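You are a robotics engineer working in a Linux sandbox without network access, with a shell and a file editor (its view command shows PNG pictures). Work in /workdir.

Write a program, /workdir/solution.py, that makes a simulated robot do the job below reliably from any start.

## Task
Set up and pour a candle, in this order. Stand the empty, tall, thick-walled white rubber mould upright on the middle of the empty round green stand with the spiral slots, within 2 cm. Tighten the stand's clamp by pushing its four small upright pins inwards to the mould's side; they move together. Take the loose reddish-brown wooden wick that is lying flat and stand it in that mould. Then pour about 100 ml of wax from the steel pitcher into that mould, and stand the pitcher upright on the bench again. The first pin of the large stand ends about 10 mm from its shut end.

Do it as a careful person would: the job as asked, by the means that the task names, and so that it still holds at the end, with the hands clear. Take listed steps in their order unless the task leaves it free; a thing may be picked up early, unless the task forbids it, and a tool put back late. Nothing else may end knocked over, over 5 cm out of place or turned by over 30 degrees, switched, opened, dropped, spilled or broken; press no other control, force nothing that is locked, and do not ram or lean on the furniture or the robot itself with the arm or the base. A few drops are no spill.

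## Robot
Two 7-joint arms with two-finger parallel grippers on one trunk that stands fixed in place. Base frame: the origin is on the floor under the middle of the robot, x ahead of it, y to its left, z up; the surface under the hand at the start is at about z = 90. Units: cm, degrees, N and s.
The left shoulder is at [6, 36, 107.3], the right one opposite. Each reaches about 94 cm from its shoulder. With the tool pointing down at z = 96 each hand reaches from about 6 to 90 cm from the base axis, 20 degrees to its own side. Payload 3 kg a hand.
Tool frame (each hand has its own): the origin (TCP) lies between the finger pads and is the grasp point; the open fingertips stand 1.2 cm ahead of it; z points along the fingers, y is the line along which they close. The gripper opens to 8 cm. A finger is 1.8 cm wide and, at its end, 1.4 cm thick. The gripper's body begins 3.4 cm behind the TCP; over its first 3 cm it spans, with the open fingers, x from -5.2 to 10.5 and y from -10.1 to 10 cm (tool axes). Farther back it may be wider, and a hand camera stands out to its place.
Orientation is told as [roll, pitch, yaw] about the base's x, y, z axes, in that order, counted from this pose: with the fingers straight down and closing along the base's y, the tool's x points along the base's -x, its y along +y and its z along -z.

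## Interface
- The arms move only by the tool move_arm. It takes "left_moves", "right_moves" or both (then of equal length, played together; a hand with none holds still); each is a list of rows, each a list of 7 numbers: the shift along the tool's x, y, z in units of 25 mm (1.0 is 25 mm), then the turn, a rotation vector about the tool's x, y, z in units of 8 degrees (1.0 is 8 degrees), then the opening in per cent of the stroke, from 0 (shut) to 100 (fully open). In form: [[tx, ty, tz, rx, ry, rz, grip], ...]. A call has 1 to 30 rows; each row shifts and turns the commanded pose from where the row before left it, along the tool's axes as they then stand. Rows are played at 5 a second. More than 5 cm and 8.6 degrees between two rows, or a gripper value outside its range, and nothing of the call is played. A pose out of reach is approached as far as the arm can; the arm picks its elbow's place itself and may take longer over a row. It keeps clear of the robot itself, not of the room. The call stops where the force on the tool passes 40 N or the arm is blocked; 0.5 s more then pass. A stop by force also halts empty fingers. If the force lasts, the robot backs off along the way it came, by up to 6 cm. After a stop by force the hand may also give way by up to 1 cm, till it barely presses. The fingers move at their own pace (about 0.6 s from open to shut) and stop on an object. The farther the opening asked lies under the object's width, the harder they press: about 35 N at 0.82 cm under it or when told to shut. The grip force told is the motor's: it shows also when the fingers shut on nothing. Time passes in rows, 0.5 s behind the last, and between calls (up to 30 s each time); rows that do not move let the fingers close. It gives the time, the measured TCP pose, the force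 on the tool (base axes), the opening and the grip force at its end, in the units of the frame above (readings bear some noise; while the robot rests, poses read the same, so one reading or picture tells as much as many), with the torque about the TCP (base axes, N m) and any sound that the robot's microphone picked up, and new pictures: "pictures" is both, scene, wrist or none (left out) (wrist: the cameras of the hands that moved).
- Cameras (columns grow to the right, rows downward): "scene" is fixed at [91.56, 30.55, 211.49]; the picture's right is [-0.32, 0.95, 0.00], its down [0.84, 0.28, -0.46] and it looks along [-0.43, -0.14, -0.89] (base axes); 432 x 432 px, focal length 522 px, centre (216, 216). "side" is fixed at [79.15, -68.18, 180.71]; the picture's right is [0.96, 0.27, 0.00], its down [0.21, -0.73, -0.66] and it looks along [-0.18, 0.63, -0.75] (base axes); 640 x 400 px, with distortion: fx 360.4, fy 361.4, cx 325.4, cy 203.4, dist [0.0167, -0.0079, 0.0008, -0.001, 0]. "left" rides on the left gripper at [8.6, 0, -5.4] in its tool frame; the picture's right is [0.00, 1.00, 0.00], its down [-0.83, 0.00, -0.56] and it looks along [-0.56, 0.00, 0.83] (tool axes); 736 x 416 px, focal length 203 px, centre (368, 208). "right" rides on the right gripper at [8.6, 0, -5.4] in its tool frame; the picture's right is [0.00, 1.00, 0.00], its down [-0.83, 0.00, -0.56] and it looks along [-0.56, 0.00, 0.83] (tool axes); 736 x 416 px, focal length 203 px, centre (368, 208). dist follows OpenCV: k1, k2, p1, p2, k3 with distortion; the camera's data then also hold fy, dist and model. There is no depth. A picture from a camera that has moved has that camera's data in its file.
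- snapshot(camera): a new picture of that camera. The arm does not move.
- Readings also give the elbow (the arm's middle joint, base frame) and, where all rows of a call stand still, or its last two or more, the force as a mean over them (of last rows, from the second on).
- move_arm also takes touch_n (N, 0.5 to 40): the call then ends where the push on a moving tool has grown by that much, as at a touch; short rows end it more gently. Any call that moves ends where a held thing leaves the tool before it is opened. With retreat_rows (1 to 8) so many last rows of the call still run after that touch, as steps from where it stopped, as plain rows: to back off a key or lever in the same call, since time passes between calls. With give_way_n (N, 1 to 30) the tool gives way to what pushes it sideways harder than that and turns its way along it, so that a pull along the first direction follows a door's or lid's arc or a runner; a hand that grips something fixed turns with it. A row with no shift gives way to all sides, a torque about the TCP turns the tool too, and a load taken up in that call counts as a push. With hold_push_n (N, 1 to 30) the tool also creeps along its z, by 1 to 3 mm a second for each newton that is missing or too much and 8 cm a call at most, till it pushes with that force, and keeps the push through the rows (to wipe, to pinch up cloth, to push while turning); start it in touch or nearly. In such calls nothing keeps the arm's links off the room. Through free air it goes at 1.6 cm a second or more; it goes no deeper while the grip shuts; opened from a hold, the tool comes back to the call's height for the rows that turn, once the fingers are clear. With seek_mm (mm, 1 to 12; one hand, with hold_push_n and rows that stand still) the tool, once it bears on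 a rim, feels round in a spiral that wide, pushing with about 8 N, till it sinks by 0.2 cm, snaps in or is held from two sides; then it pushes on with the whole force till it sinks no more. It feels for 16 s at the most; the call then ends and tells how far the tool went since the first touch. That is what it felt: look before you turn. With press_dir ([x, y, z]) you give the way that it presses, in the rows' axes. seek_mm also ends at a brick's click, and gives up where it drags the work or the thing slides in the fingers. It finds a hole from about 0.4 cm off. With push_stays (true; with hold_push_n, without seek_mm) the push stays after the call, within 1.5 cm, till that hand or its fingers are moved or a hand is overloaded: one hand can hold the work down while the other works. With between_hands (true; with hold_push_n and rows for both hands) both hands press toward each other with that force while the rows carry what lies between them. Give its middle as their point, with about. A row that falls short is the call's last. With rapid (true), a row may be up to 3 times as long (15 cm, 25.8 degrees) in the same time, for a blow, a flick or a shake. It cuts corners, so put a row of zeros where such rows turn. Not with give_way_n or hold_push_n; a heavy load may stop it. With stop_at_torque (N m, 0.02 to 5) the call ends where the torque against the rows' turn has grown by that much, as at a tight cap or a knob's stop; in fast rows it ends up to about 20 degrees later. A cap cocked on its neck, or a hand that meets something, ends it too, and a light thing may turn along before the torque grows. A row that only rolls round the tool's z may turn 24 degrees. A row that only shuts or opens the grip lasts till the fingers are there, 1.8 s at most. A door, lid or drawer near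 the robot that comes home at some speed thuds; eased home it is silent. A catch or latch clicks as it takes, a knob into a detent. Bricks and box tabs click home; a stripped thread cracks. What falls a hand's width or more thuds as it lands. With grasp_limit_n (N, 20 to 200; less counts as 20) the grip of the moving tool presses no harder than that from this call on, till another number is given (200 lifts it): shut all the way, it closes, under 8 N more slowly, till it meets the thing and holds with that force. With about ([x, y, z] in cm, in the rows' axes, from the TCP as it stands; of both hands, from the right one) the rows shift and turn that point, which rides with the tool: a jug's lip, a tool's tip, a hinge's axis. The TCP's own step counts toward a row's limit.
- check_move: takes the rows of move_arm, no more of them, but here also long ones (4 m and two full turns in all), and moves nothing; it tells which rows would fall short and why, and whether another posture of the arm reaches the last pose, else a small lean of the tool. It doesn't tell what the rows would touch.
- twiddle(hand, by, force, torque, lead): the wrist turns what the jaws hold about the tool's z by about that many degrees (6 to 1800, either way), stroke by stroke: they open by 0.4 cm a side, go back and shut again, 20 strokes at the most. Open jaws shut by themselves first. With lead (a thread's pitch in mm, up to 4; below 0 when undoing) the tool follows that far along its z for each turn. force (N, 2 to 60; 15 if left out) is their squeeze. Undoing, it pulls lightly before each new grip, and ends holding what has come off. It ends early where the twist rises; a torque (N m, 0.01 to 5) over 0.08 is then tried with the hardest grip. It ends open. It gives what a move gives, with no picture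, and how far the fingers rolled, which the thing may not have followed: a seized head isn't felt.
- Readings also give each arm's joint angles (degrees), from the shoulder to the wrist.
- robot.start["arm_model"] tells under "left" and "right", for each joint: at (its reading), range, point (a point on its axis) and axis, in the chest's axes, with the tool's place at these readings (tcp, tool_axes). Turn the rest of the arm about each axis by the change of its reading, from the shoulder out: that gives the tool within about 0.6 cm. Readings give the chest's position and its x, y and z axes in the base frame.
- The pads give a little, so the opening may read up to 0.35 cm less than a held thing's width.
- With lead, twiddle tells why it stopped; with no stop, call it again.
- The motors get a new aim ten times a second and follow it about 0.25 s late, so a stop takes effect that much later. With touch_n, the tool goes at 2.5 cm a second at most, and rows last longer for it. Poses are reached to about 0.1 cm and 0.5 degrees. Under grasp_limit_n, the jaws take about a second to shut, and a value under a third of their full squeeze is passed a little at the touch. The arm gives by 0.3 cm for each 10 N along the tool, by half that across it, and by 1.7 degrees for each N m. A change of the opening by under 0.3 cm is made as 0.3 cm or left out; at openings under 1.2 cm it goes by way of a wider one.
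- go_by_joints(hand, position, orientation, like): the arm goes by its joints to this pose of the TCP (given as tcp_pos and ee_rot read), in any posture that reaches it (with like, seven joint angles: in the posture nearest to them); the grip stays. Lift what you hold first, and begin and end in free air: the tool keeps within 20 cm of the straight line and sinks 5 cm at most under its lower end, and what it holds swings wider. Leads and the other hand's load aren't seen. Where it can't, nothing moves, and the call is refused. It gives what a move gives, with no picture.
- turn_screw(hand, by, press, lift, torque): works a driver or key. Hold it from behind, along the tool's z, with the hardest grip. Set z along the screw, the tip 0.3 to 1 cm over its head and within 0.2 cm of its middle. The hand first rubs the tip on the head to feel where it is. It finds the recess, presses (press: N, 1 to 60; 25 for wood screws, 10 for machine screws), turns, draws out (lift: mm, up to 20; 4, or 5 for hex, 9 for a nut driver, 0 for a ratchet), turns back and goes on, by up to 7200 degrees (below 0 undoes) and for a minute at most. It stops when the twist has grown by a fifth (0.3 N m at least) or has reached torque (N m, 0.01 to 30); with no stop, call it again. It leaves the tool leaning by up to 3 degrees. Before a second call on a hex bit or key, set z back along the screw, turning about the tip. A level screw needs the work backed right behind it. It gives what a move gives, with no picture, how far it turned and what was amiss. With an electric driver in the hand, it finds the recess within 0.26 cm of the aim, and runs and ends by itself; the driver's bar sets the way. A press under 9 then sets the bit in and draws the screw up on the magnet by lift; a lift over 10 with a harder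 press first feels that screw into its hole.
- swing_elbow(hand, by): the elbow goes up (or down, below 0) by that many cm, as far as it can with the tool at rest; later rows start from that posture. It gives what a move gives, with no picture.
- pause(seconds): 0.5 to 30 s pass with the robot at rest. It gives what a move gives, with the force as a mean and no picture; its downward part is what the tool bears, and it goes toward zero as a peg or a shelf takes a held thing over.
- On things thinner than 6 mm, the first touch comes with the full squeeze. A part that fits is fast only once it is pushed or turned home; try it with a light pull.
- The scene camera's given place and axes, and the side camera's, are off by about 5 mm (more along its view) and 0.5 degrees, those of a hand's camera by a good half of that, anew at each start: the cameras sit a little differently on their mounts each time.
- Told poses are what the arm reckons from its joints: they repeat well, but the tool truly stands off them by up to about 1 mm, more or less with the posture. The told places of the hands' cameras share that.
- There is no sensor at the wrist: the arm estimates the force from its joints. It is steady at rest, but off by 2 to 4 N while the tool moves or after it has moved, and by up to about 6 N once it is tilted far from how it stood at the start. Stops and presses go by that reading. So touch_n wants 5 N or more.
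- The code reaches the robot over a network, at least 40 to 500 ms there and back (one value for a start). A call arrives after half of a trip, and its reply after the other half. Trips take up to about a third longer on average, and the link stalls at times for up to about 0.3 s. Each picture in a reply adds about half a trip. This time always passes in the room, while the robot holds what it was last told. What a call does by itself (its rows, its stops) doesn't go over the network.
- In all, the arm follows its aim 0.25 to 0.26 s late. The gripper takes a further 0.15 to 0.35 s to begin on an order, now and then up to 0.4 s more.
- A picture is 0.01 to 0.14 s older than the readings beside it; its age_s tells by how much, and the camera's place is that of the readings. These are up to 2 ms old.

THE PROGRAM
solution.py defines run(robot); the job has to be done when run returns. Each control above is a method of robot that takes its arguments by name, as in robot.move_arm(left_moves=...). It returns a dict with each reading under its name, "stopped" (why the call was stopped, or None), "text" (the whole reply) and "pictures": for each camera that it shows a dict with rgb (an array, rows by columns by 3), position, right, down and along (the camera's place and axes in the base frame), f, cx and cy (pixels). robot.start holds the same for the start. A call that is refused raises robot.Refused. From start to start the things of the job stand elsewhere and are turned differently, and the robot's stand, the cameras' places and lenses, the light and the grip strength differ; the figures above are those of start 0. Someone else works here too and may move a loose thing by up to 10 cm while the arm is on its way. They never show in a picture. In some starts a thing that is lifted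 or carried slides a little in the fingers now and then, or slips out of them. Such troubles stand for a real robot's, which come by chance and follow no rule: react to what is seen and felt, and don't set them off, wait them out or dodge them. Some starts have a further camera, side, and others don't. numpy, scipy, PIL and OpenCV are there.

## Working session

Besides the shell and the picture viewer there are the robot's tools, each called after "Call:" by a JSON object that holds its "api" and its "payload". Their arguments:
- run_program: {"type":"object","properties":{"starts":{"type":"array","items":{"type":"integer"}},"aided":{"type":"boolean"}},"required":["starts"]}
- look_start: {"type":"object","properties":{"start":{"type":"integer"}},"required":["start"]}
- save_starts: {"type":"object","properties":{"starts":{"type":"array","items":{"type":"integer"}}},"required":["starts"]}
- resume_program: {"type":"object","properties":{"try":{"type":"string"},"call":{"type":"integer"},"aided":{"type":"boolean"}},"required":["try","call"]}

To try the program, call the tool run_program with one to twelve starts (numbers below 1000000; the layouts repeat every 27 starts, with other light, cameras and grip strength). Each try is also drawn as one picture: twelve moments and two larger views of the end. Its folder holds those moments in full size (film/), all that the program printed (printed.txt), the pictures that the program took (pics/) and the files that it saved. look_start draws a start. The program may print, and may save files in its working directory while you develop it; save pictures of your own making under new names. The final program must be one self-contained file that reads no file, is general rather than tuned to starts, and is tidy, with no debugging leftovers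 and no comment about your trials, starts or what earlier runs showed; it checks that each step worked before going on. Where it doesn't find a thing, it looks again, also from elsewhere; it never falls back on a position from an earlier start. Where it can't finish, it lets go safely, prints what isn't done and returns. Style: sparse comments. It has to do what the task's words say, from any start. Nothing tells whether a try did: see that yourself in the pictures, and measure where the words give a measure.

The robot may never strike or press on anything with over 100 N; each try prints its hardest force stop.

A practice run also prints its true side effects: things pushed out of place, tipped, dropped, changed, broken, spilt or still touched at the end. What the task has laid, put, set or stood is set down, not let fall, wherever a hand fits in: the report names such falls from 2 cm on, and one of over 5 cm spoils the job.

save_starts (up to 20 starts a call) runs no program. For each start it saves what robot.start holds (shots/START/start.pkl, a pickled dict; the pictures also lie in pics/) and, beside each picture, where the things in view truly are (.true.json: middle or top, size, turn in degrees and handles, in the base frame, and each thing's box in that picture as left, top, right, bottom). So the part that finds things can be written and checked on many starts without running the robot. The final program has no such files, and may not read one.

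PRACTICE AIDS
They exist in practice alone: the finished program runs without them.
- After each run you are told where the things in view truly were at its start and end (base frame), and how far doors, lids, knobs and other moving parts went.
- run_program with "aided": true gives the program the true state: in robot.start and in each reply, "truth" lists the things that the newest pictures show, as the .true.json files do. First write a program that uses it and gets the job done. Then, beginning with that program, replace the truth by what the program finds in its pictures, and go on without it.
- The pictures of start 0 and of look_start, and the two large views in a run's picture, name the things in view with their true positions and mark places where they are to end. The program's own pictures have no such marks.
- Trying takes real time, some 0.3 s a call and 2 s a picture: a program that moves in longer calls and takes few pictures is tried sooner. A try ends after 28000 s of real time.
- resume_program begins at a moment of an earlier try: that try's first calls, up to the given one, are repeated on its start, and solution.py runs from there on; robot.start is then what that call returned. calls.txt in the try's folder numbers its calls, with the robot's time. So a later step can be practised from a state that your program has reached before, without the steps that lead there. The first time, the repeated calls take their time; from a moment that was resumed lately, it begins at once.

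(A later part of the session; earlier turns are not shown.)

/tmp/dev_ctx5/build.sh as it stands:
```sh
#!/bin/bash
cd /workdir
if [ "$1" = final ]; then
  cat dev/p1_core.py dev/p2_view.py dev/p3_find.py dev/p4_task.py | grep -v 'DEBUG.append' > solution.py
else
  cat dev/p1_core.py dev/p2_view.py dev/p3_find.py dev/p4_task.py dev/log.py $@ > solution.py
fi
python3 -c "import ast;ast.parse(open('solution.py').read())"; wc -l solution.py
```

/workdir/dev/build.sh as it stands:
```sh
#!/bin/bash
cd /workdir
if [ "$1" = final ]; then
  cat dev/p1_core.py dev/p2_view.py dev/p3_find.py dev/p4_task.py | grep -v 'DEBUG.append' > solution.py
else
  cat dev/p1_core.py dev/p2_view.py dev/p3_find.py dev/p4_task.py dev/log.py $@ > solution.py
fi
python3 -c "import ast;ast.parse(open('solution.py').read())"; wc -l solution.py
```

```bash
cd /workdir; sed -n 1,330p dev/p4_task.py
```

```text
def rise(wick):
    return float(np.degrees(np.arcsin(wick[1][2, 0])))


def wick_point(wick, from_foot):
    return wick[0] + wick[1][:, 0] * (from_foot - WICK_L / 2.0)


def in_frame(p, R, wick):
    return R.T @ (wick[0] - p), R.T @ wick[1]


def in_room(p, R, wick):
    return p + R @ wick[0], R @ wick[1]


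def tip_grip(wick, closing, downward=0.0):
    """Pose of a hand that has the wick's tip between its pads and points down the wick, or more downward."""
    z = -unit(wick[1][:, 0] + downward * UP)
    x = unit(np.cross(closing, z))
    return wick_point(wick, WICK_L - 0.8), np.column_stack([x, np.cross(z, x), z])


def pinch(arm, wick, by_faces=False):
    """Grips the wick, gently by its edges or firmly by its faces. Returns its pose, squared up between the pads."""
    if by_faces or arm.jaws(0.0, force=20) < WICK_W / 2.0:
        arm.jaws(1.6)
        arm.jaws(0.0)
    middle, axes = in_frame(arm.p, arm.R, wick)
    along, closing = unit(axes[:, 0] * [1, 0, 1]), np.array([0.0, 1.0, 0.0])
    across = closing if arm.width > WICK_W / 2.0 else np.cross(along, closing)
    return middle * [1, 0, 1], np.column_stack([along, across, np.cross(along, across)])


def mould_grip(base, yaw):
    """Pose of a hand that has the mould's wall between its fingers."""
    return base - MOULD_GRIP[0] * heading(yaw + 90.0) + MOULD_GRIP[1] * UP, tool(yaw)


def jug_grip(foot, spout, side=90.0):
    """Pose of a hand with one finger inside the pitcher and the other behind its handle."""
    return foot - JUG_GRIP[0] * heading(spout) + JUG_GRIP[1] * UP, tool(spout + side)


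def pouring(lip, tilt, slid):
    """Pose of that hand when the lip is at this point and the pitcher tips towards the robot."""
    axes = turn("z", 180.0) @ turn("y", tilt)
    return lip + axes @ [-JUG_GRIP[0] - JUG_SPOUT + 0.2, 0.0, JUG_GRIP[1] + slid - JUG_H], axes @ tool(90.0)


class Job:
    def __init__(self, robot):
        self.robot = robot
        self.left, self.right = Arm(robot, "left"), Arm(robot, "right")
        self.stand = self.pin_bearing = self.mould = self.wick = self.jug = self.empty = None
        self.mishaps, self.wick_disturbed = 0, False
        self.ml, self.tilt = 0.0, 45.0

    def search(self, arm, name, find, middle):
        """Looks for a thing round this point, from one place after another."""
        for shift, height, yaw in LOOKOUTS:
            place = (level(middle + shift * np.array([1.0, arm.side, 0.0]), BENCH + height), -arm.side * yaw, 15.0)
            if arm.reaches(arm.route(*place)):
                arm.travel(*place, opening=8.0)
                found = find([arm.look()], middle, 24.0)
                if found is not None:
                    return found
        raise Unfinished(f"the {name} was not found")

    @staticmethod
    def approach(arm, thing, hover, find_again, opening):
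        """Hovers over a loose thing until a fresh look finds it under the hand."""
        for _ in range(6):
            arm.travel(*hover(thing), opening=opening)
            thing = find_again(arm.look(), thing)
            if thing is None:
                raise Trouble("the thing is no longer where it was")
            p, yaw = hover(thing)[:2]
            if apart(p, arm.p) < 0.35 and abs(wrap(yaw - arm.yaw())) < 4.0:
                return thing
        raise Trouble("the hand could not be lined up")

    def park_left(self):
        self.left.travel(level(self.stand + [-2.0, 32.0, 0.0], BENCH + 30.0), 0.0, 15.0, opening=8.0)

    def park_right(self):
        self.right.travel(level(self.stand + [-4.0, -42.0, 0.0], TRAVEL), self.right.yaw())

    def watch(self, back, height, lean):
        """Points the right camera at the stand from its side."""
        self.right.travel(level(self.stand + [0.0, -back, 0.0], BENCH + height), -90.0, lean, opening=8.0)

    def measure_setup(self, view):
        """Updates where the mould on the stand and the stand itself are; returns the mould's offset."""
        mould = find_mould([view], self.stand, 14.0, (STAND_TOP,), 0.45)
        stand = None if mould is None else find_stand([view.without(mould_solid(mould))], mould, 10.0)
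        if stand is None:
            raise Trouble("the mould is not seen on the stand")
        self.mould, self.stand = mould, stand
        return mould - stand

    def look_round(self):
        self.left.travel(np.array([53.0, 36.0, BENCH + 30.0]), 0.0, 15.0, opening=8.0)
        self.stand = self.search(self.right, "stand", find_stand, np.array([55.0, -2.0, BENCH]))
        self.park_left()
        self.jug = find_jug([self.left.look()], self.stand + JUG_AREA, 26.0)
        self.right.travel(level(self.stand, BENCH + 22.0) - tool(-90.0, 25.0) @ CAMERA_AT, -90.0, 25.0)
        view = self.right.look()
        stand = find_stand([view], self.stand, 14.0)
        if stand is None:
            raise Trouble("the stand is not seen from above")
        self.stand, self.pin_bearing = stand, wrap(find_pins(view, stand) + 45.0) % 90.0 - 135.0

    def find_loose_mould(self, views, middle, half):
        base = find_mould(views, middle, half, (BENCH,), 0.5)
        if base is None or apart(base, self.stand) < STAND_R + MOULD_R:
            base = find_mould(views, middle, half, (BENCH, STAND_TOP, PIN_TOP), 0.5)
        return base

    def place_mould(self):
        arm = self.right

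        def wrist(base):
            """The hand's long side points where there is room: at the robot, or on the stand to the right."""
            return 0.0 if apart(base, self.stand) < STAND_R or self.mishaps % 3 == 2 else -88.0

        def hover(base):
            return mould_grip(base + 7.5 * UP, wrist(base))[0], wrist(base)

        base = self.search(arm, "mould", self.find_loose_mould, self.stand + MOULD_AREA)
        for allowed in (0.12, 0.14, 0.5):
            base = self.approach(arm, base, hover, lambda view, base: self.find_loose_mould([view], base, 15.0), 3.6)
            grip = mould_grip(base, wrist(base))
            arm.reach_in(*grip)
            foot, score = held_upright(mould_edges, arm.look(), base)
            if score < 0.3 or apart(foot, base) > 0.8:
                raise Trouble("the mould's wall is not between the fingers")
            try:
                arm.jaws(0.0)
                self.carry_mould()
            except Trouble:
                if arm.width > 0.4:
                    arm.set_down(*grip, 3.2)
                raise
            offset = self.measure_setup(arm.look())
            DEBUG.append(("offset", r2(offset)))
            if np.abs(offset).max() < allowed:
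                return
            base = self.mould
        raise Trouble("the mould is not on the middle of the stand")

    def held_mould(self, resting=False):
        """Foot of the mould in the right hand; over the stand, also updates where that is."""
        arm = self.right
        view = arm.look()
        foot, score = held_upright(mould_edges, view, arm.p + arm.R @ [0.0, MOULD_GRIP[0] - 0.06, MOULD_GRIP[1]])
        if not 0.4 < arm.width < 1.4 or score < 0.3:
            raise Trouble("the mould is not upright in the hand")
        if apart(foot, self.stand) < 3.0:
            stand = find_stand([view.without(mould_solid(foot))], self.stand, 15.0)
            if stand is None:
                raise Trouble("the stand is no longer where it was")
            self.stand = stand
        return fit_level(mould_edges, level(foot, STAND_TOP), [view]) if resting and foot[2] < STAND_TOP + 0.3 else foot

    def carry_mould(self):
        arm, high = self.right, PIN_TOP + 1.9
        arm.go(level(arm.p, high + MOULD_GRIP[1]), step=1.5)
        foot = self.held_mould()
        for _ in range(3):
            z = arm.p[2] + high - foot[2]
            arm.follow([(level(arm.p, z), arm.aim[1]), (level(mould_grip(self.stand, 0.0)[0], z), tool(0.0))], step=2.5)
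            foot = self.held_mould()
            if apart(foot, self.stand) < 0.7:
                break
        else:
            raise Trouble("the mould could not be brought over the stand")
        for _ in range(3):
            arm.go(arm.aim[0] + self.stand + 0.7 * UP - foot, step=1.0)
            foot = self.held_mould()
            if apart(foot, self.stand) < 0.1:
                break
        for last in (False, False, True):
            arm.go(arm.aim[0] + self.stand - 0.6 * UP - foot, step=0.3, touch=6)
            foot = self.held_mould(resting=True)
            DEBUG.append(("resting", r2(foot - self.stand)))
            if last or apart(foot, self.stand) < 0.07:
                break
            arm.go(arm.aim[0] + 0.6 * UP)
            arm.go(arm.aim[0] + self.stand - foot)
            foot = self.stand + 0.5 * UP
        arm.jaws(3.2)
        arm.go(arm.p + 6.0 * UP, step=2.0)

    def tighten_clamp(self):
        arm, out = self.right, heading(self.pin_bearing)

        def station(radius, height):
            return level(self.stand + radius * out, BENCH + height), tool(self.pin_bearing, 52.0)

        def pin_gap():
            view = arm.look()
            if np.linalg.norm(self.measure_setup(view)) > 1.5:
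                raise Unfinished("the mould has left the middle of the stand")
            pin = find_pin(view, self.stand, self.pin_bearing)
            if pin is None:
                raise Trouble("the pin is not seen")
            DEBUG.append(("pin gap", r2(apart(pin, self.stand) - MOULD_R - PIN_R), r2(self.mould - self.stand)))
            return apart(pin, self.stand) - MOULD_R - PIN_R, (pin - self.stand) @ heading(self.pin_bearing + 90.0)

        arm.travel(station(11.0, 12.0)[0], self.pin_bearing, 52.0, opening=0.0)
        gap, aside = pin_gap()
        for push in range(3):
            aside = aside * heading(self.pin_bearing + 90.0)
            arm.reach_in(station(8.0, 3.3)[0] + aside, station(8.0, 3.3)[1])
            arm.go(station(5.55 - 0.15 * push, 3.2)[0] + aside, step=0.4, touch=10 + 3 * push)
            arm.follow([station(8.3, 4.0), station(11.0, 12.0)], step=2.0)
            gap, aside = pin_gap()
            if gap < 0.1 + 0.08 * push:
                return
        raise Trouble("the pins have not come up to the mould")

    def mould_points(self):
        """Points on the stand, the mould, and the wick once it stands there."""
        rings = [circle(STAND_R, 0.0), circle(MOULD_R + 0.9, 0.9), circle(2.0, MOULD_H)]
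        rings += [circle(MOULD_R, z) for z in np.linspace(0.0, MOULD_H, 8)]
        if self.wick is not None:
            rings += [wick_point(self.wick, s) - self.mould + circle(WICK_W / 2.0, 0.0) for s in np.linspace(6.0, WICK_L, 8)]
        return self.mould + np.concatenate(rings)

    def obstacles(self):
        """Those points, and points on the pitcher."""
        if self.jug is None:
            return self.mould_points()
        foot, spout = self.jug
        body = [circle(JUG_FOOT_R, z) for z in np.linspace(0.0, JUG_H, 7)]
        ends = [np.linspace(4.0 * UP, JUG_H * UP, 5) + r * heading(spout) for r in (-JUG_HANDLE, JUG_SPOUT)]
        return np.concatenate([self.mould_points(), foot + np.concatenate(body + ends)])

    def past_mould(self, view):
        return view.without(mould_solid(self.mould), self.mould + circle(MOULD_BORE, MOULD_H))

    def find_flat_wick(self):
        """Finds the wick if it lies flat, and hovers over its foot if there is room for a grip."""
        def hover(wick):
            return level(wick_point(wick, 2.5), BENCH + 10.0), np.clip(wrap(bearing(wick[1][:, 0]), -120.0), -85.0, 205.0)

        def find(view, near):
            return find_wick([self.past_mould(view)], near[0], 18.0, flat=True)

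        middle = self.stand + WICK_AREA
        self.right.travel(level(middle + [0.0, -8.0, 0.0], BENCH + 20.0), 90.0, opening=8.0)
        wick = find(self.right.look(), [middle])
        return self.approach(self.right, wick, hover, find, 3.4) if wick and self.side_grip(wick) else wick

    def find_fallen_wick(self):
        """Finds the wick however it lies, leans or stands, from several sides and then from close above."""
        arm, views = self.right, [self.past_mould(self.left.look())]
        for i, (shift, yaw, lean) in enumerate(WICK_LOOKOUTS):
            place = (level(self.stand + shift, BENCH + 22.0), yaw, lean)
            if arm.reaches(arm.route(*place)):
                arm.travel(*place, opening=8.0)
                views.append(self.past_mould(arm.look()))
            wick = find_wick(views, self.stand + WICK_AREA, 24.0) if i >= 2 else None
            if wick is not None:
                break
        else:
            raise Unfinished("the wick was not found")
        if self.top_grip(wick):
            return wick
        for height in (11.0, 17.0):
            place = level(wick_point(wick, 0.0) - tool(-60.0, 25.0) @ CAMERA_AT, BENCH + height)
            if hand_clearance(place, tool(-60.0, 25.0), self.obstacles(), 8.0) > 1.0:
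                arm.travel(place, -60.0, 25.0)
                break
        return find_wick(views + [self.past_mould(arm.look())], wick[0], 9.0) or wick

    def side_grip(self, wick):
        """Place, yaw and lean of the right hand for a grip near the wick's foot, or None if there is no room."""
        arm, lean = self.right, -rise(wick) * (abs(rise(wick)) > 8.0)
        for askew, from_foot in product((0.0, 20.0, -20.0), (2.5, 1.9, 3.3)):
            yaw = wrap(bearing(wick[1][:, 0]) + askew, arm.least_yaw)
            R = tool(yaw, lean)
            p = wick_point(wick, from_foot) - 0.75 * R[:, 2]
            p = level(p, max(p[2], BENCH + 1.35))
            if hand_clearance(p, R, self.obstacles(), 3.4) > 0.4 and arm.reaches(arm.route(p, yaw, lean)):
                return p, yaw, lean
        return None

    def drag_wick(self, wick):
        """Draws the wick into the open with the shut fingertips."""
        arm, obstacles = self.right, self.obstacles()
        options = []
        for from_foot, yaw, lean in product(np.arange(2.2, WICK_L - 0.5), range(-90, 200, 15), (0.0, 25.0, 45.0)):
            spot, R = wick_point(wick, from_foot), tool(yaw, lean)
            away = spot - self.mould if apart(spot, self.mould) < 17.0 else self.stand + HANDOVER - spot
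            start = spot - 1.2 * R[:, 2] + 0.9 * R[2, 0] * UP
            end = start + 6.0 * heading(bearing(away))
            room = min(hand_clearance(p, R, obstacles, 0.0) for p in (start, end))
            if room > 0.4:
                cost = lean / 25.0 + 0.2 * abs(from_foot - 4.5) + abs(yaw - 45.0) / 150.0 - min(room, 2.0)
                options.append((cost, yaw, lean, start, end))
        for _, yaw, lean, start, end in sorted(options, key=lambda option: option[0])[:8]:
            R = tool(yaw, lean)
            if arm.reaches(arm.route(start, yaw, lean) + [(end, R)]):
                arm.travel(start + 9.0 * UP, yaw, lean, opening=0.0)
                arm.reach_in(start + 1.0 * UP, R)
                arm.go(start - 0.8 * UP, step=0.2, touch=5)
                way = [(arm.p, R)] * 4 + [(level(end, arm.p[2]), R)]
                arm.follow(way, step=0.5, hold_push_n=7, press_dir=(-R[2]).tolist())
                arm.go(arm.p + 9.0 * UP, step=2.0)
                return
        raise Unfinished("the wick lies where the hand can't get at it")

    def hand_over(self, wick, p, yaw, lean):
        """The right hand lifts the lying wick and the left takes its tip. Returns its pose in the left hand."""
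        right, left = self.right, self.left
        right.travel(p + 8.0 * UP, yaw, lean, opening=3.4)
        right.reach_in(p + 1.5 * UP, tool(yaw, lean))
        right.go(p, step=0.5, touch=6)
        held = pinch(right, wick)
        offer = level(self.stand + HANDOVER, BENCH + 13.0), tool(90.0, -50.0)
        try:
            right.go(right.p + 3.5 * UP, step=1.5)
            high = max(right.p[2] + 3.0, offer[0][2])
            right.follow([(level(right.p, high), right.aim[1]),
                          (level((right.p + offer[0]) / 2.0, high), tool((yaw + 90.0) / 2.0, -20.0)), offer], step=2.5)
            q, Q = tip_grip(in_room(right.p, right.R, held), right.R[:, 2])
```

```bash
cd /workdir; sed -n 331,611p dev/p4_task.py; cat dev/fault.py; cat dev/log.py
```

```text
            left.grip = 40.0
            left.follow(left.route(q - 10.0 * Q[:, 2], 0.0)[:-1] + [(q - 10.0 * Q[:, 2], Q), (q - 3.5 * Q[:, 2], Q)])
            held = track(wick_scores, [right.look(), left.look()], right.p, right.R, held, HELD_WICK_PLAY)
            if held is None:
                raise Trouble("the wick is not seen in the right hand")
            wick = in_room(right.p, right.R, held)
            left.reach_in(*tip_grip(wick, right.R[:, 2]), step=1.0)
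        except Trouble:
            if left.grip < 100.0:
                left.go(left.p - 8.0 * left.R[:, 2])
                self.park_left()
            right.set_down(level(self.stand + HANDOVER + [0.0, 3.0, 0.0], BENCH + 1.35), tool(90.0), 3.4)
            raise
        held = pinch(left, wick, by_faces=right.width > WICK_W / 2.0)
        right.jaws(3.6)
        back = right.p - 6.0 * right.R[:, 2]
        right.follow([(back, right.aim[1]), (back + [0.0, -10.0, 3.0], right.aim[1])], step=2.5)
        return held

    def top_grip(self, wick):
        """Pose of the left hand for a grip on the raised tip of the wick, or None if there is no room."""
        closing = wick[1][:, 2] if rise(wick) > 78.0 else np.cross(UP, wick[1][:, 0])
        grip = tip_grip(wick, closing * np.sign(closing @ heading(40.0)), downward=1.0)
        return grip if rise(wick) > 25.0 and hand_clearance(*grip, self.obstacles(), 3.2) > 0.2 else None

    def take_by_tip(self, wick):
        """The left hand takes a standing or leaning wick. Returns its pose in that hand."""
        left, (p, R) = self.left, self.top_grip(wick)
        self.park_right()
        left.grip = 40.0
        left.follow(left.route(p - 6.0 * R[:, 2], bearing(R[:, 1]) - 90.0)[:-1] + [(p - 6.0 * R[:, 2], R)])
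        left.reach_in(p, R, step=1.0)
        return pinch(left, wick)

    def take_wick(self):
        for _ in range(5):
            wick = None if self.wick_disturbed else self.find_flat_wick()
            self.wick_disturbed = True
            wick = wick or self.find_fallen_wick()
            if self.top_grip(wick):
                return self.take_by_tip(wick)
            grip = self.side_grip(wick)
            if grip:
                return self.hand_over(wick, *grip)
            self.drag_wick(wick)
        raise Unfinished("the wick could not be brought into the open")

    def stand_wick(self):
        left = self.left
        self.park_left()
        held = self.take_wick()
        floor = self.mould + MOULD_FLOOR * UP

        def upright(foot):
            """The left hand's pose that stands the held wick on this point."""
            along = tool(0.0) @ held[1][:, 0]
            R = Rotation.align_vectors([UP], [along])[0].as_matrix() @ tool(0.0)
            return foot - R @ wick_point(held, 0.0), R

        try:
            over = upright(self.mould + (MOULD_H + 1.8) * UP)
            left.follow([(level(left.p, max(left.p[2] + 2.0, over[0][2])), left.aim[1]),
                         (level(left.p, over[0][2]), over[1]), over], step=2.5, spin=6.0)
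            self.right.travel(level(self.stand + [0.0, -31.0, 0.0], TRAVEL), -90.0, 65.0, opening=8.0)
            self.watch(20.0, 19.0, 65.0)
            views = [left.look(), self.right.look()]
            seen = track(wick_scores, views, left.p, left.R, held, HELD_WICK_PLAY)
            if seen is None:
                raise Trouble("the wick is not in the left hand")
            held = seen
            left.go(*upright(self.mould + (MOULD_H + 1.5) * UP))
            left.reach_in(*upright(floor + 1.5 * UP))
        except Trouble:
            left.go(level(left.p, max(left.p[2], TRAVEL + 2.0)))
            self.park_right()
            left.set_down(*upright(level(self.stand + HANDOVER + [0.0, 4.0, 0.0], BENCH)), 2.4)
            raise
        left.go(*upright(floor - 0.2 * UP), step=0.25, touch=5)
        wick = in_frame(floor, np.eye(3), in_room(*upright(floor), held))
        left.jaws(2.4)
        left.go(left.p + 8.0 * UP, step=2.0)
        views = [self.past_mould(arm.look()) for arm in (left, self.right)]
        wick = track(wick_scores, views, floor, np.eye(3), wick, STANDING_WICK_PLAY)
        if wick is None or rise(wick) < 82.0:
            raise Trouble("the wick does not stand in the mould")
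        self.wick = in_room(floor, np.eye(3), wick)

    def draw_jug_clear(self, foot, spout):
        """Pinches the pitcher's rim on its far side and slides it away from the mould."""
        arm, away = self.left, bearing(foot - self.mould)
        places = [spout + side * offset for side in (-1.0, 1.0) for offset in (55.0, 90.0, 125.0)]
        at = min(places, key=lambda place: abs(wrap(place - away)))
        yaw = wrap(2.0 * (at + 90.0), -300.0) / 2.0
        p = foot + JUG_RIM_R * heading(at) + (JUG_H - 0.5) * UP
        arm.travel(p + 5.0 * UP, yaw, opening=2.6)
        arm.reach_in(p, tool(yaw))
        shift = 6.0 * heading(np.clip(wrap(away, -90.0), 90.0, 115.0))
        arm.jaws(0.0)
        arm.go(p + shift, step=0.8)
        arm.jaws(2.6)
        arm.go(arm.p + 5.0 * UP)
        return foot + shift, spout

    def take_jug(self):
        """Lifts the pitcher, after moving or turning it if the hand can't take it as it stands."""
        arm = self.left

        def side(jug):
            return 90.0 if -235.0 < wrap(jug[1] + 90.0, arm.least_yaw) < 88.0 else -90.0

        def hover(jug):
            return level(jug_grip(*jug)[0], BENCH + JUG_H + 6.0), jug[1] + side(jug)

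        jug = self.search(arm, "pitcher", find_jug, self.stand + JUG_AREA)
        for _ in range(4):
            jug = self.approach(arm, jug, hover, lambda view, jug: find_jug([view], jug[0], 17.0), 6.8)
            foot, spout = self.jug = jug
            p, R = jug_grip(foot, spout, side(jug))
            if hand_clearance(p, R, self.mould_points(), 6.8) < 1.0:
                jug = self.draw_jug_clear(foot, spout)
                continue
            arm.reach_in(p, R)
            seen = track(jug_scores, [arm.look()], foot, turn("z", spout), (np.zeros(3), np.eye(3)), STANDING_JUG_PLAY)
            if seen is None or np.linalg.norm(seen[0]) > 1.3:
                raise Trouble("the pitcher is not between the fingers")
            try:
                if not 3.8 < arm.jaws(0.0) < 5.2:
                    raise Trouble("the fingers missed the pitcher's handle")
                arm.go(p + JUG_LIFT * UP, step=1.0)
                if side(jug) == 90.0:
                    return jug
                arm.follow([jug_grip(foot + JUG_LIFT * UP, spout - turned, -90.0) for turned in (35.0, 70.0)], step=1.5, spin=6.0)
            except Trouble:
                self.release_jug()
                raise
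            self.release_jug()
            jug = foot, spout - 70.0
        raise Trouble("the pitcher could not be brought within the hand's grasp")

    def release_jug(self):
        """Stands the pitcher on the bench if it is in the hand, and takes the fingers out of it."""
        arm = self.left
        if arm.width > 3.8:
            arm.go(level(arm.p, BENCH + JUG_GRIP[1] - 0.8), step=0.5, touch=8)
        arm.jaws(6.8 if arm.width > 3.8 else 4.0)
        arm.go(level(arm.p, BENCH + JUG_H + 6.0), step=2.0)

    def jug_slide(self):
        """How far the pitcher has slid down in the fingers."""
        arm = self.left
        held = np.array([0.0, -JUG_GRIP[0], JUG_GRIP[1]]), tool(90.0).T
        seen = track(jug_scores, [arm.look()], arm.p, arm.R, held, HELD_JUG_PLAY)
        if not 3.8 < arm.width < 5.2 or seen is None or seen[0][2] > held[0][2] + 1.2 or angle_between(seen[1], held[1]) > 10.0:
            raise Trouble("the pitcher is not firmly in the hand")
        return max(seen[0][2] - held[0][2] - 0.35, 0.0)

    def carry_jug(self, angle, radius):
        """Carries the upright pitcher round the stand to this place, and turns its spout to the robot."""
        arm = self.left
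        yaw = arm.yaw()
        start = arm.p + JUG_GRIP[0] * heading(yaw - 90.0) - self.mould
        first, near = wrap(bearing(start), -90.0), np.hypot(*start[:2])
        way = []
        for u in np.linspace(0.0, 1.0, 9)[1:]:
            foot = self.mould + (near + (radius - near) * u) * heading(first + (angle - first) * u)
            way.append(jug_grip(level(foot, BENCH + JUG_LIFT), yaw - 90.0 - (90.0 + yaw) * u))
        arm.follow(way, step=1.5, spin=6.0)

    def put_jug_back(self, way, angle, radius):
        """Rights the pitcher along as much of this way as it has come, and stands it beside the stand."""
        arm = self.left
        try:
            if arm.width > 3.8:
                while way and angle_between(way[-1][1], way[0][1]) > angle_between(arm.R, way[0][1]) + 3.0:
                    way = way[:-1]
                if way:
                    arm.follow(way[::-1], step=1.0, spin=4.0)
                self.carry_jug(angle, radius)
        finally:
            self.release_jug()

    def fill(self, lip, slid):
        """Tips the pitcher on in small steps while the other camera reads the level."""
        arm = self.left
        if self.empty is None:
            self.empty = self.right.look()
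        for _ in range(3):
            arm.go(*pouring(lip, self.tilt, slid), step=1.5, spin=2.0)
            while self.tilt < 100.0:
                before, self.ml = self.ml, wax_in(self.right.look(), self.empty, self.mould)
                gain = self.ml - before
                DEBUG.append(("wax", self.tilt, round(self.ml)))
                if self.ml + 0.7 * gain > WAX_ML - 1.0 or gain < -30.0:
                    break
                if self.ml > 30.0 and gain > max((WAX_ML - self.ml) / 4.0, 2.5):
                    self.robot.pause(seconds=0.8)
                else:
                    self.tilt += 1.5 if self.ml < 30.0 else 1.0 if self.ml < 60.0 else 0.5
                    arm.go(*pouring(lip, self.tilt, slid), spin=1.0)
            arm.go(*pouring(lip, 33.0, slid), step=1.5, spin=4.0)
            self.ml = wax_in(self.right.look(), self.empty, self.mould)
            DEBUG.append(("wax at rest", round(self.ml)))
            if self.ml > WAX_ML - 7.0:
                return
            self.tilt -= 1.0
        raise Unfinished(f"only {self.ml:.0f} ml are seen in the mould")

    def pour(self):
        arm = self.left
        self.park_left()
        self.watch(13.5, 10.5, 58.0)
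        mould = find_mould([self.right.look()], self.mould, 14.0, (STAND_TOP,), 0.35)
        if mould is None:
            raise Trouble("the mould is not seen on the stand")
        if apart(mould, self.mould) > 0.4:
            self.mould = mould
        origin = self.take_jug()[0] - self.mould
        angle, radius = np.clip(bearing(origin), 100.0, 122.0), np.clip(np.hypot(*origin[:2]), 19.0, 26.0)
        way = []
        try:
            self.jug_slide()
            if self.ml <= WAX_ML - 7.0:
                self.carry_jug(55.0, 15.0)
                slid = self.jug_slide()
                beyond = np.clip(wick_point(self.wick, WICK_L)[0] - self.mould[0], 0.0, 0.8)
                lip = self.mould + [1.25 + beyond, 1.0, MOULD_H + 5.5]
                way = [arm.aim, pouring(self.mould + [3.5, 6.0, MOULD_H + 7.0], 20.0, slid), pouring(lip, 33.0, slid)]
                arm.follow(way[1:], step=1.0, spin=4.0)
                self.fill(lip, slid)
        finally:
            self.put_jug_back(way, angle, radius)
        rest = self.mould + radius * heading(angle)
        jug = find_jug([arm.look()], rest, 15.0)
        if jug is None or apart(jug[0], rest) > 3.0:
            raise Trouble("the pitcher is not seen upright in its place")

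    def check_result(self):
        self.park_left()
        self.watch(20.0, 19.0, 65.0)
        view = self.right.look()
        floor = self.mould + MOULD_FLOOR * UP
        wick = in_frame(floor, np.eye(3), self.wick)
        wick = track(wick_scores, [self.past_mould(view)], floor, np.eye(3), wick, STANDING_WICK_PLAY)
        if wick is None or rise(wick) < 75.0:
            raise Unfinished("the wick no longer stands upright")

    def withdraw(self):
        """Lifts both hands clear of the work."""
        for arm in (self.left, self.right):
            try:
                if arm.grip == 0.0 and arm.p[2] < TRAVEL - 5.0:
                    arm.jaws(3.2)
                arm.go(level(arm.p, max(arm.p[2], TRAVEL + 2.0)), step=2.0)
            except Trouble as trouble:
                print(trouble)

    def attempt(self, step):
        for self.mishaps in range(5):
            try:
                return step()
            except (Trouble, self.robot.Refused) as trouble:
                print(f"Trying again: {trouble}")
                self.withdraw()
        raise Unfinished("it went wrong five times")


def run(robot):
    job = Job(robot)
    for arm in (job.left, job.right):
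        arm.mount = calibrate(arm.look())
    steps = [("finding the stand", job.look_round), ("setting the mould on the stand", job.place_mould),
             ("tightening the clamp", job.tighten_clamp), ("standing the wick in the mould", job.stand_wick),
             ("pouring and putting the pitcher back", job.pour), ("the last check", job.check_result)]
    for i, (_, step) in enumerate(steps):
        try:
            job.attempt(step)
        except Unfinished as reason:
            job.withdraw()
            print(f"Stopped, because {reason}. Not done: {'; '.join(name for name, _ in steps[i:])}.")
            return
    print(f"Done; about {job.ml:.0f} ml poured.")

import os
PLAN = dict(FAULTS)
RNG = [None]
_follow2, _read = Arm.follow, Arm.read
def _truth(robot, name):
    for cam in ("scene", "right", "left"):
        for t in robot.snapshot(camera=cam).get("truth", []):
            if t["name"] == name and "centre" in t: return t["centre"], t.get("yaw"), t.get("tilt")
def _ff(self, way, step=3.5, spin=8.0, touch=None, **k):
    if RNG[0] is None: RNG[0] = np.random.default_rng(int(abs(self.robot.start["right_tcp_pos"][0]) * 100) + SEED)
    f = sys._getframe(1); names = []
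    while f: names.append(f.f_code.co_name); f = f.f_back
    kind = None
    if self.grip == 0 and not touch and "set_down" not in names and not sys.exc_info()[0]:
        if "hand_over" in names and self.name == "right": kind = "wick_right"
        elif names[0] == "stand_wick" and self.name == "left": kind = "wick_left"
        elif "carry_mould" in names: kind = "mould"
        elif "carry_jug" in names: kind = "jug"
    rows = self.rows(way, step, spin)
    if kind and PLAN.get(kind, 0) > 0 and len(rows) > 2 and RNG[0].random() < CHANCE.get(kind, 1):
        PLAN[kind] -= 1
        n = int(RNG[0].integers(1, len(rows) + 1)); w = self.width
        opened = [r[:6] + [min((w + 1.2) / 8 * 100, 100)] for r in (rows[n:n + 4] + [[0.0] * 7] * 4)[:4]]
        rest = rows[n + 4:] + [[0.0] * 7] * 3 if kind == "wick_left" else [[0.0] * 7] * 3
        if kind in ("mould", "jug"): opened = [[0.0] * 6 + [min((w + 0.8) / 8 * 100, 100)]] * 3; rest = []
        seq = rows[:n] + opened + rest
        while seq: self.read(self.robot.move_arm(**{self.name + "_moves": seq[:30]})); seq = seq[30:]
        if kind in ("mould", "jug"): self.read(self.robot.move_arm(**{self.name + "_moves": [[0.0] * 7] * 4}))
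        self.aim = (self.p, self.R)
        note("FAULT", kind, f"{n}/{len(rows)}", _truth(self.robot, {"w": "spare wooden wick", "m": "spare candle mould", "j": "steel pouring pitcher"}[kind[0]]), "width", self.width)
        if kind != "wick_left": raise Trouble("injected slip")
        return False
    return _follow2(self, way, step, spin, touch, **k)
Arm.follow = _ff
def _attempt(self, step):
    if step.__name__ in SKIP: return
    for self.mishaps in range(10):
        try: return step()
        except (Trouble, self.robot.Refused) as trouble:
            note("PRINT again:", trouble); self.withdraw()
    raise Unfinished("10 times")
Job.attempt = _attempt
for _n in ("drag_wick", "take_by_tip", "hand_over"):
    def _w(self, wick, *a, _n=_n, _o=getattr(Job, _n)):
        note("PRINT", _n, r2(wick[0], 1), r2(wick[1][:, 0]), "true", _truth(self.robot, "spare wooden wick")); return _o(self, wick, *a)
    setattr(Job, _n, _w)


import pickle, sys
LOG = []
TAG = ["start"]
def _look(self, tag=None):
    r = self.robot.snapshot(camera=self.name)
    pic = r["pictures"][self.name]
    v = View(pic, self.p, self.R, self.width, self.mount)
    v.truth = {}
    for t in r.get("truth", []):
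        v.truth[t["name"] + (" top" if "top" in t else "")] = t
    f = sys._getframe(1)
    names = []
    while f and len(names) < 3:
        names.append(f.f_code.co_name); f = f.f_back
    LOG.append(dict(tag=tag or "<".join(names), arm=self.name, p=self.p, R=self.R, width=self.width, mount=self.mount, truth=v.truth,
                    told=np.array(pic["position"]), age=pic.get("age_s")))
    pickle.dump(LOG, open("log.pkl", "wb"))
    return v
Arm.look = _look
import builtins
def note(*a):
    with open("dev.txt", "a") as f: builtins.print(*a, file=f)
ARMS = {}
_init, _follow = Arm.__init__, Arm.follow
def _i(self, robot, name): _init(self, robot, name); ARMS[name] = self
Arm.__init__ = _i
_G = np.concatenate([np.stack(np.meshgrid(*[np.linspace(a, b, 7) for a, b in zip(*box)]), -1).reshape(-1, 3) for box in list(HAND_BOXES)])
def _f(self, way, *a, **k):
    o = ARMS.get("left" if self.name == "right" else "right")
    if o is not None:
        cloud = o.p + _G @ o.R.T; p, R = self.aim; worst = 99
        for q, Q in way:
            rv = Rotation.from_matrix(R.T @ Q).as_rotvec()
            for u in np.linspace(0, 1, 6): worst = min(worst, hand_clearance(p + (q - p) * u, R @ Rotation.from_rotvec(rv * u).as_matrix(), cloud, self.width))
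            p, R = q, Q
        if worst < 3: note("NEAR other hand", round(worst, 1), self.name, np.round(way[-1][0], 1))
    return _follow(self, way, *a, **k)
Arm.follow = _f

def r2(a, n=2): return None if a is None else np.round(a, n).tolist()
class _D:
    def append(self, x): note(f"[{len(LOG)}]", *x)
DEBUG = _D()
def print(*a): builtins.print(*a); note("PRINT", *a)
_read0 = Arm.read
def _r(self, reply):
    _read0(self, reply)
    self.force = reply.get(self.name + "_gripper_force")
    if reply.get("stopped"): note(f"[{len(LOG)}] stop", self.name, sys._getframe(3).f_code.co_name, r2(self.p), reply[self.name + "_force"], reply["stopped"][14:90])
Arm.read = _r
_jaws0 = Arm.jaws
def _j(self, opening, force=200):
    w = _jaws0(self, opening, force)
    if opening == 0: note(f"[{len(LOG)}] jaws", self.name, force, w, self.force)
    return w
Arm.jaws = _j
```

```bash
cd /workdir; cat > /tmp/cfg.py <<'E'

FAULTS=dict(wick_right=2, wick_left=3); CHANCE=dict(wick_right=0.35); SEED=1; SKIP=("tighten_clamp","pour","check_result")
E
dev/build.sh /tmp/cfg.py dev/fault.py; ls | tail -20
```

```text
1430 solution.py
dev
pics
runs
shots
solution.py
start0
view
```

Call:
{"api": "run_program", "payload": {"starts": [21,32,12], "aided": true}}

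```text
start 21: the program ran to its end; ended at 483 s after 280 calls; force stops 0; side effects: spare wick was dropped, not set down; picture: runs/033_start21/film.png
truly, at the start (base frame, cm): spare candle mould middle [66.7, -26.4, 93.5], turned -86.0 degrees; large centring stand top [55.0, 0.0, 91.5], turned -95.0 degrees; first pin of the large stand middle [55.0, -5.6, 91.9], slid to -0.5 (shut -0.6, open 1.9); spare wooden wick middle [45.0, -7.6, 90.4], turned 0.0 degrees; steel pouring pitcher middle [38.2, 35.3, 96.0], turned 100.0 degrees; bench casting area top [73.5, 0.0, 90.0], turned -90.0 degrees; third pin of the large stand middle [55.0, 5.6, 91.9], slid to -0.5 (shut -0.6, open 1.9); second pin of the large stand middle [60.6, 0.0, 91.9], slid to -0.5 (shut -0.6, open 1.9); small flat lid mould middle [72.3, 12.0, 90.5], turned -90.0 degrees; small candle middle [78.8, 19.7, 93.3], turned 10.0 degrees; large stand spiral plate middle [55.0, -0.1, 91.2], turned to -14.0 degrees (shut -14.0, open 51.0); large centring stand middle [55.0, 0.0, 90.4], turned -90.0 degrees; fourth pin of the large stand middle [49.4, 0.0, 91.9], slid to -0.5 (shut -0.6, open 1.9); flat pot lid middle [71.8, 0.5, 90.3], turned -90.0 degrees; knobbed disc casting middle [80.6, 3.2, 92.2], turned -65.0 degrees; thank-you card middle [65.5, 27.5, 90.0], turned -96.0 degrees
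truly, at the end (base frame, cm): spare candle mould middle [55.0, 0.0, 95.0], turned 2.0 degrees; large centring stand top [55.0, 0.1, 91.5], turned -95.0 degrees; first pin of the large stand middle [55.0, -5.6, 91.9], slid to -0.5 (shut -0.6, open 1.9); spare wooden wick middle [54.9, 0.1, 98.4], turned 89.0 degrees; steel pouring pitcher middle [38.2, 35.3, 96.0], turned 100.0 degrees; bench casting area top [73.5, 0.0, 90.0], turned -90.0 degrees; fourth pin of the large stand middle [49.4, 0.1, 91.9], slid to -0.5 (shut -0.6, open 1.9); large stand spiral plate middle [55.1, 0.0, 91.2], turned to -13.8 degrees (shut -14.0, open 51.0); third pin of the large stand middle [55.1, 5.7, 91.9], slid to -0.5 (shut -0.6, open 1.9); second pin of the large stand middle [60.7, 0.0, 91.9], slid to -0.5 (shut -0.6, open 1.9); large centring stand middle [55.0, 0.1, 90.4], turned -91.0 degrees; flat pot lid middle [71.8, 0.5, 90.3], turned -90.0 degrees; flat disc casting middle [75.2, -10.9, 91.2], turned -90.0 degrees; large flat lid mould middle [75.2, -10.9, 90.7], turned -90.0 degrees; small flat lid mould middle [72.3, 12.0, 90.5], turned -90.0 degrees; knobbed disc casting middle [80.6, 3.2, 92.2], turned -65.0 degrees
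truly, parts that move: first pin of the large stand slides from -6 (shut) to 19 (open) mm: -5 at the start, -5 to -5 on the way, -5 at the end; third pin of the large stand slides from -6 (shut) to 19 (open) mm: -5 at the start, -5 to -5 on the way, -5 at the end; second pin of the large stand slides from -6 (shut) to 19 (open) mm: -5 at the start, -5 to -5 on the way, -5 at the end; large stand spiral plate turns from -14 (shut) to 51 (open) degrees: -14 at the start, -14 to -13.8 on the way, -13.8 at the end; fourth pin of the large stand slides from -6 (shut) to 19 (open) mm: -5 at the start, -5 to -5 on the way, -5 at the end; ink pad lid turns from 0 (shut) to 180 (open) degrees: 180 at the start, 180 to 180 on the way, 180 at the end; vibrator switch turns from 0 (shut) to 50 (open) degrees: -0 at the start, -0 to -0 on the way, -0 at the end; vibrating plate slides from -2 (shut) to 5 (open) mm: 0 at the start, 0 to 0 on the way, 0 at the end
Done; about 0 ml poured.

start 32: the program ran to its end; ended at 399 s after 254 calls; force stops 0; side effects: none; picture: runs/033_start32/film.png
truly, at the start (base frame, cm): spare candle mould middle [57.1, -11.6, 93.5], turned 177.0 degrees; large centring stand top [55.0, 5.0, 91.5], turned -95.0 degrees; first pin of the large stand middle [55.0, -0.7, 91.9], slid to -0.5 (shut -0.6, open 1.9); spare wooden wick middle [45.0, -2.6, 90.4], turned 0.0 degrees; steel pouring pitcher middle [50.7, 42.7, 96.0], turned 3.0 degrees; bench casting area top [73.5, 5.0, 90.0], turned -90.0 degrees; third pin of the large stand middle [55.0, 10.6, 91.9], slid to -0.5 (shut -0.6, open 1.9); second pin of the large stand middle [60.6, 4.9, 91.9], slid to -0.5 (shut -0.6, open 1.9); small flat lid mould middle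 [72.3, 17.0, 90.5], turned -90.0 degrees; small candle middle [78.8, 24.7, 93.3], turned 10.0 degrees; thank-you card middle [65.5, 32.5, 90.0], turned -96.0 degrees; large stand spiral plate middle [55.0, 4.9, 91.2], turned to -14.0 degrees (shut -14.0, open 51.0); fourth pin of the large stand middle [49.4, 5.0, 91.9], slid to -0.5 (shut -0.6, open 1.9); large centring stand middle [55.0, 5.0, 90.4], turned -90.0 degrees; flat pot lid middle [71.8, 5.5, 90.3], turned -90.0 degrees; knobbed disc casting middle [80.6, 8.2, 92.2], turned -66.0 degrees
truly, at the end (base frame, cm): spare candle mould middle [55.0, 5.1, 95.0], turned -95.0 degrees; large centring stand top [55.0, 5.0, 91.5], turned -95.0 degrees; first pin of the large stand middle [55.0, -0.6, 91.9], slid to -0.5 (shut -0.6, open 1.9); spare wooden wick middle [55.1, 5.0, 98.4], turned -92.0 degrees; steel pouring pitcher middle [50.7, 42.7, 96.0], turned 3.0 degrees; bench casting area top [73.5, 5.0, 90.0], turned -90.0 degrees; second pin of the large stand middle [60.7, 5.0, 91.9], slid to -0.5 (shut -0.6, open 1.9); large stand spiral plate middle [55.1, 5.0, 91.2], turned to -13.9 degrees (shut -14.0, open 51.0); third pin of the large stand middle [55.1, 10.7, 91.9], slid to -0.5 (shut -0.6, open 1.9); fourth pin of the large stand middle [49.4, 5.1, 91.9], slid to -0.5 (shut -0.6, open 1.9); large centring stand middle [55.0, 5.0, 90.4], turned -90.0 degrees; flat pot lid middle [71.8, 5.5, 90.3], turned -90.0 degrees; flat disc casting middle [75.2, -5.9, 91.2], turned -90.0 degrees; large flat lid mould middle [75.2, -5.9, 90.7], turned -90.0 degrees; small flat lid mould middle [72.3, 17.0, 90.5], turned -90.0 degrees; knobbed disc casting middle [80.6, 8.2, 92.2], turned -66.0 degrees
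truly, parts that move: first pin of the large stand slides from -6 (shut) to 19 (open) mm: -5 at the start, -5 to -5 on the way, -5 at the end; third pin of the large stand slides from -6 (shut) to 19 (open) mm: -5 at the start, -5 to -5 on the way, -5 at the end; second pin of the large stand slides from -6 (shut) to 19 (open) mm: -5 at the start, -5 to -5 on the way, -5 at the end; large stand spiral plate turns from -14 (shut) to 51 (open) degrees: -14 at the start, -14 to -13.9 on the way, -13.9 at the end; fourth pin of the large stand slides from -6 (shut) to 19 (open) mm: -5 at the start, -5 to -5 on the way, -5 at the end; ink pad lid turns from 0 (shut) to 180 (open) degrees: 180 at the start, 180 to 180 on the way, 180 at the end; vibrating plate slides from -2 (shut) to 5 (open) mm: 0 at the start, 0 to 0 on the way, 0 at the end; vibrator switch turns from 0 (shut) to 50 (open) degrees: -0 at the start, -0 to -0 on the way, -0 at the end
Done; about 0 ml poured.

start 12: the program ran to its end; ended at 413 s after 243 calls; force stops 0; side effects: none; picture: runs/033_start12/film.png
truly, at the start (base frame, cm): spare candle mould middle [58.2, -10.6, 93.5], turned 90.0 degrees; large centring stand top [55.0, 5.0, 91.5], turned -95.0 degrees; first pin of the large stand middle [55.0, -0.6, 91.9], slid to -0.5 (shut -0.6, open 1.9); spare wooden wick middle [45.0, -2.6, 90.4], turned 0.0 degrees; steel pouring pitcher middle [50.6, 29.1, 96.0], turned 11.0 degrees; bench casting area top [73.5, 5.0, 90.0], turned -90.0 degrees; third pin of the large stand middle [55.0, 10.6, 91.9], slid to -0.5 (shut -0.6, open 1.9); second pin of the large stand middle [60.6, 5.0, 91.9], slid to -0.5 (shut -0.6, open 1.9); thank-you card middle [65.5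, 32.5, 90.0], turned -96.0 degrees; small flat lid mould middle [72.3, 17.0, 90.5], turned -90.0 degrees; large stand spiral plate middle [55.0, 4.9, 91.2], turned to -14.0 degrees (shut -14.0, open 51.0); fourth pin of the large stand middle [49.4, 5.0, 91.9], slid to -0.5 (shut -0.6, open 1.9); small candle middle [78.8, 24.7, 93.3], turned 10.0 degrees; large centring stand middle [55.0, 5.0, 90.4], turned -90.0 degrees; vibrating plate middle [72.0, -51.0, 98.9], slid to 0.0 (shut -0.2, open 0.5); flat pot lid middle [71.8, 5.5, 90.3], turned -90.0 degrees
truly, at the end (base frame, cm): spare candle mould middle [55.0, 5.0, 95.0], turned -172.0 degrees; large centring stand top [55.0, 5.0, 91.5], turned -95.0 degrees; first pin of the large stand middle [54.9, -0.6, 91.9], slid to -0.5 (shut -0.6, open 1.9); spare wooden wick middle [54.9, 4.8, 98.4], turned -180.0 degrees; steel pouring pitcher middle [50.6, 29.1, 96.0], turned 11.0 degrees; bench casting area top [73.5, 5.0, 90.0], turned -90.0 degrees; fourth pin of the large stand middle [49.3, 5.0, 91.9], slid to -0.5 (shut -0.6, open 1.9); large stand spiral plate middle [55.0, 4.9, 91.2], turned to -14.0 degrees (shut -14.0, open 51.0); third pin of the large stand middle [55.0, 10.6, 91.9], slid to -0.5 (shut -0.6, open 1.9); second pin of the large stand middle [60.6, 5.0, 91.9], slid to -0.5 (shut -0.6, open 1.9); large centring stand middle [55.0, 5.0, 90.4], turned -90.0 degrees; flat pot lid middle [71.8, 5.5, 90.3], turned -90.0 degrees; flat disc casting middle [75.2, -5.9, 91.2], turned -90.0 degrees; large flat lid mould middle [75.2, -5.9, 90.7], turned -90.0 degrees; small flat lid mould middle [72.3, 17.0, 90.5], turned -90.0 degrees; knobbed disc casting middle [80.6, 8.2, 92.2], turned -65.0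 degrees
truly, parts that move: first pin of the large stand slides from -6 (shut) to 19 (open) mm: -5 at the start, -5 to -5 on the way, -5 at the end; third pin of the large stand slides from -6 (shut) to 19 (open) mm: -5 at the start, -5 to -5 on the way, -5 at the end; second pin of the large stand slides from -6 (shut) to 19 (open) mm: -5 at the start, -5 to -5 on the way, -5 at the end; large stand spiral plate turns from -14 (shut) to 51 (open) degrees: -14 at the start, -14 to -14 on the way, -14 at the end; fourth pin of the large stand slides from -6 (shut) to 19 (open) mm: -5 at the start, -5 to -5 on the way, -5 at the end; vibrating plate slides from -2 (shut) to 5 (open) mm: 0 at the start, 0 to 0 on the way, 0 at the end; ink pad lid turns from 0 (shut) to 180 (open) degrees: 180 at the start, 180 to 180 on the way, 180 at the end; vibrator switch turns from 0 (shut) to 50 (open) degrees: -0 at the start, -0 to -0 on the way, -0 at the end
Done; about 0 ml poured.
```

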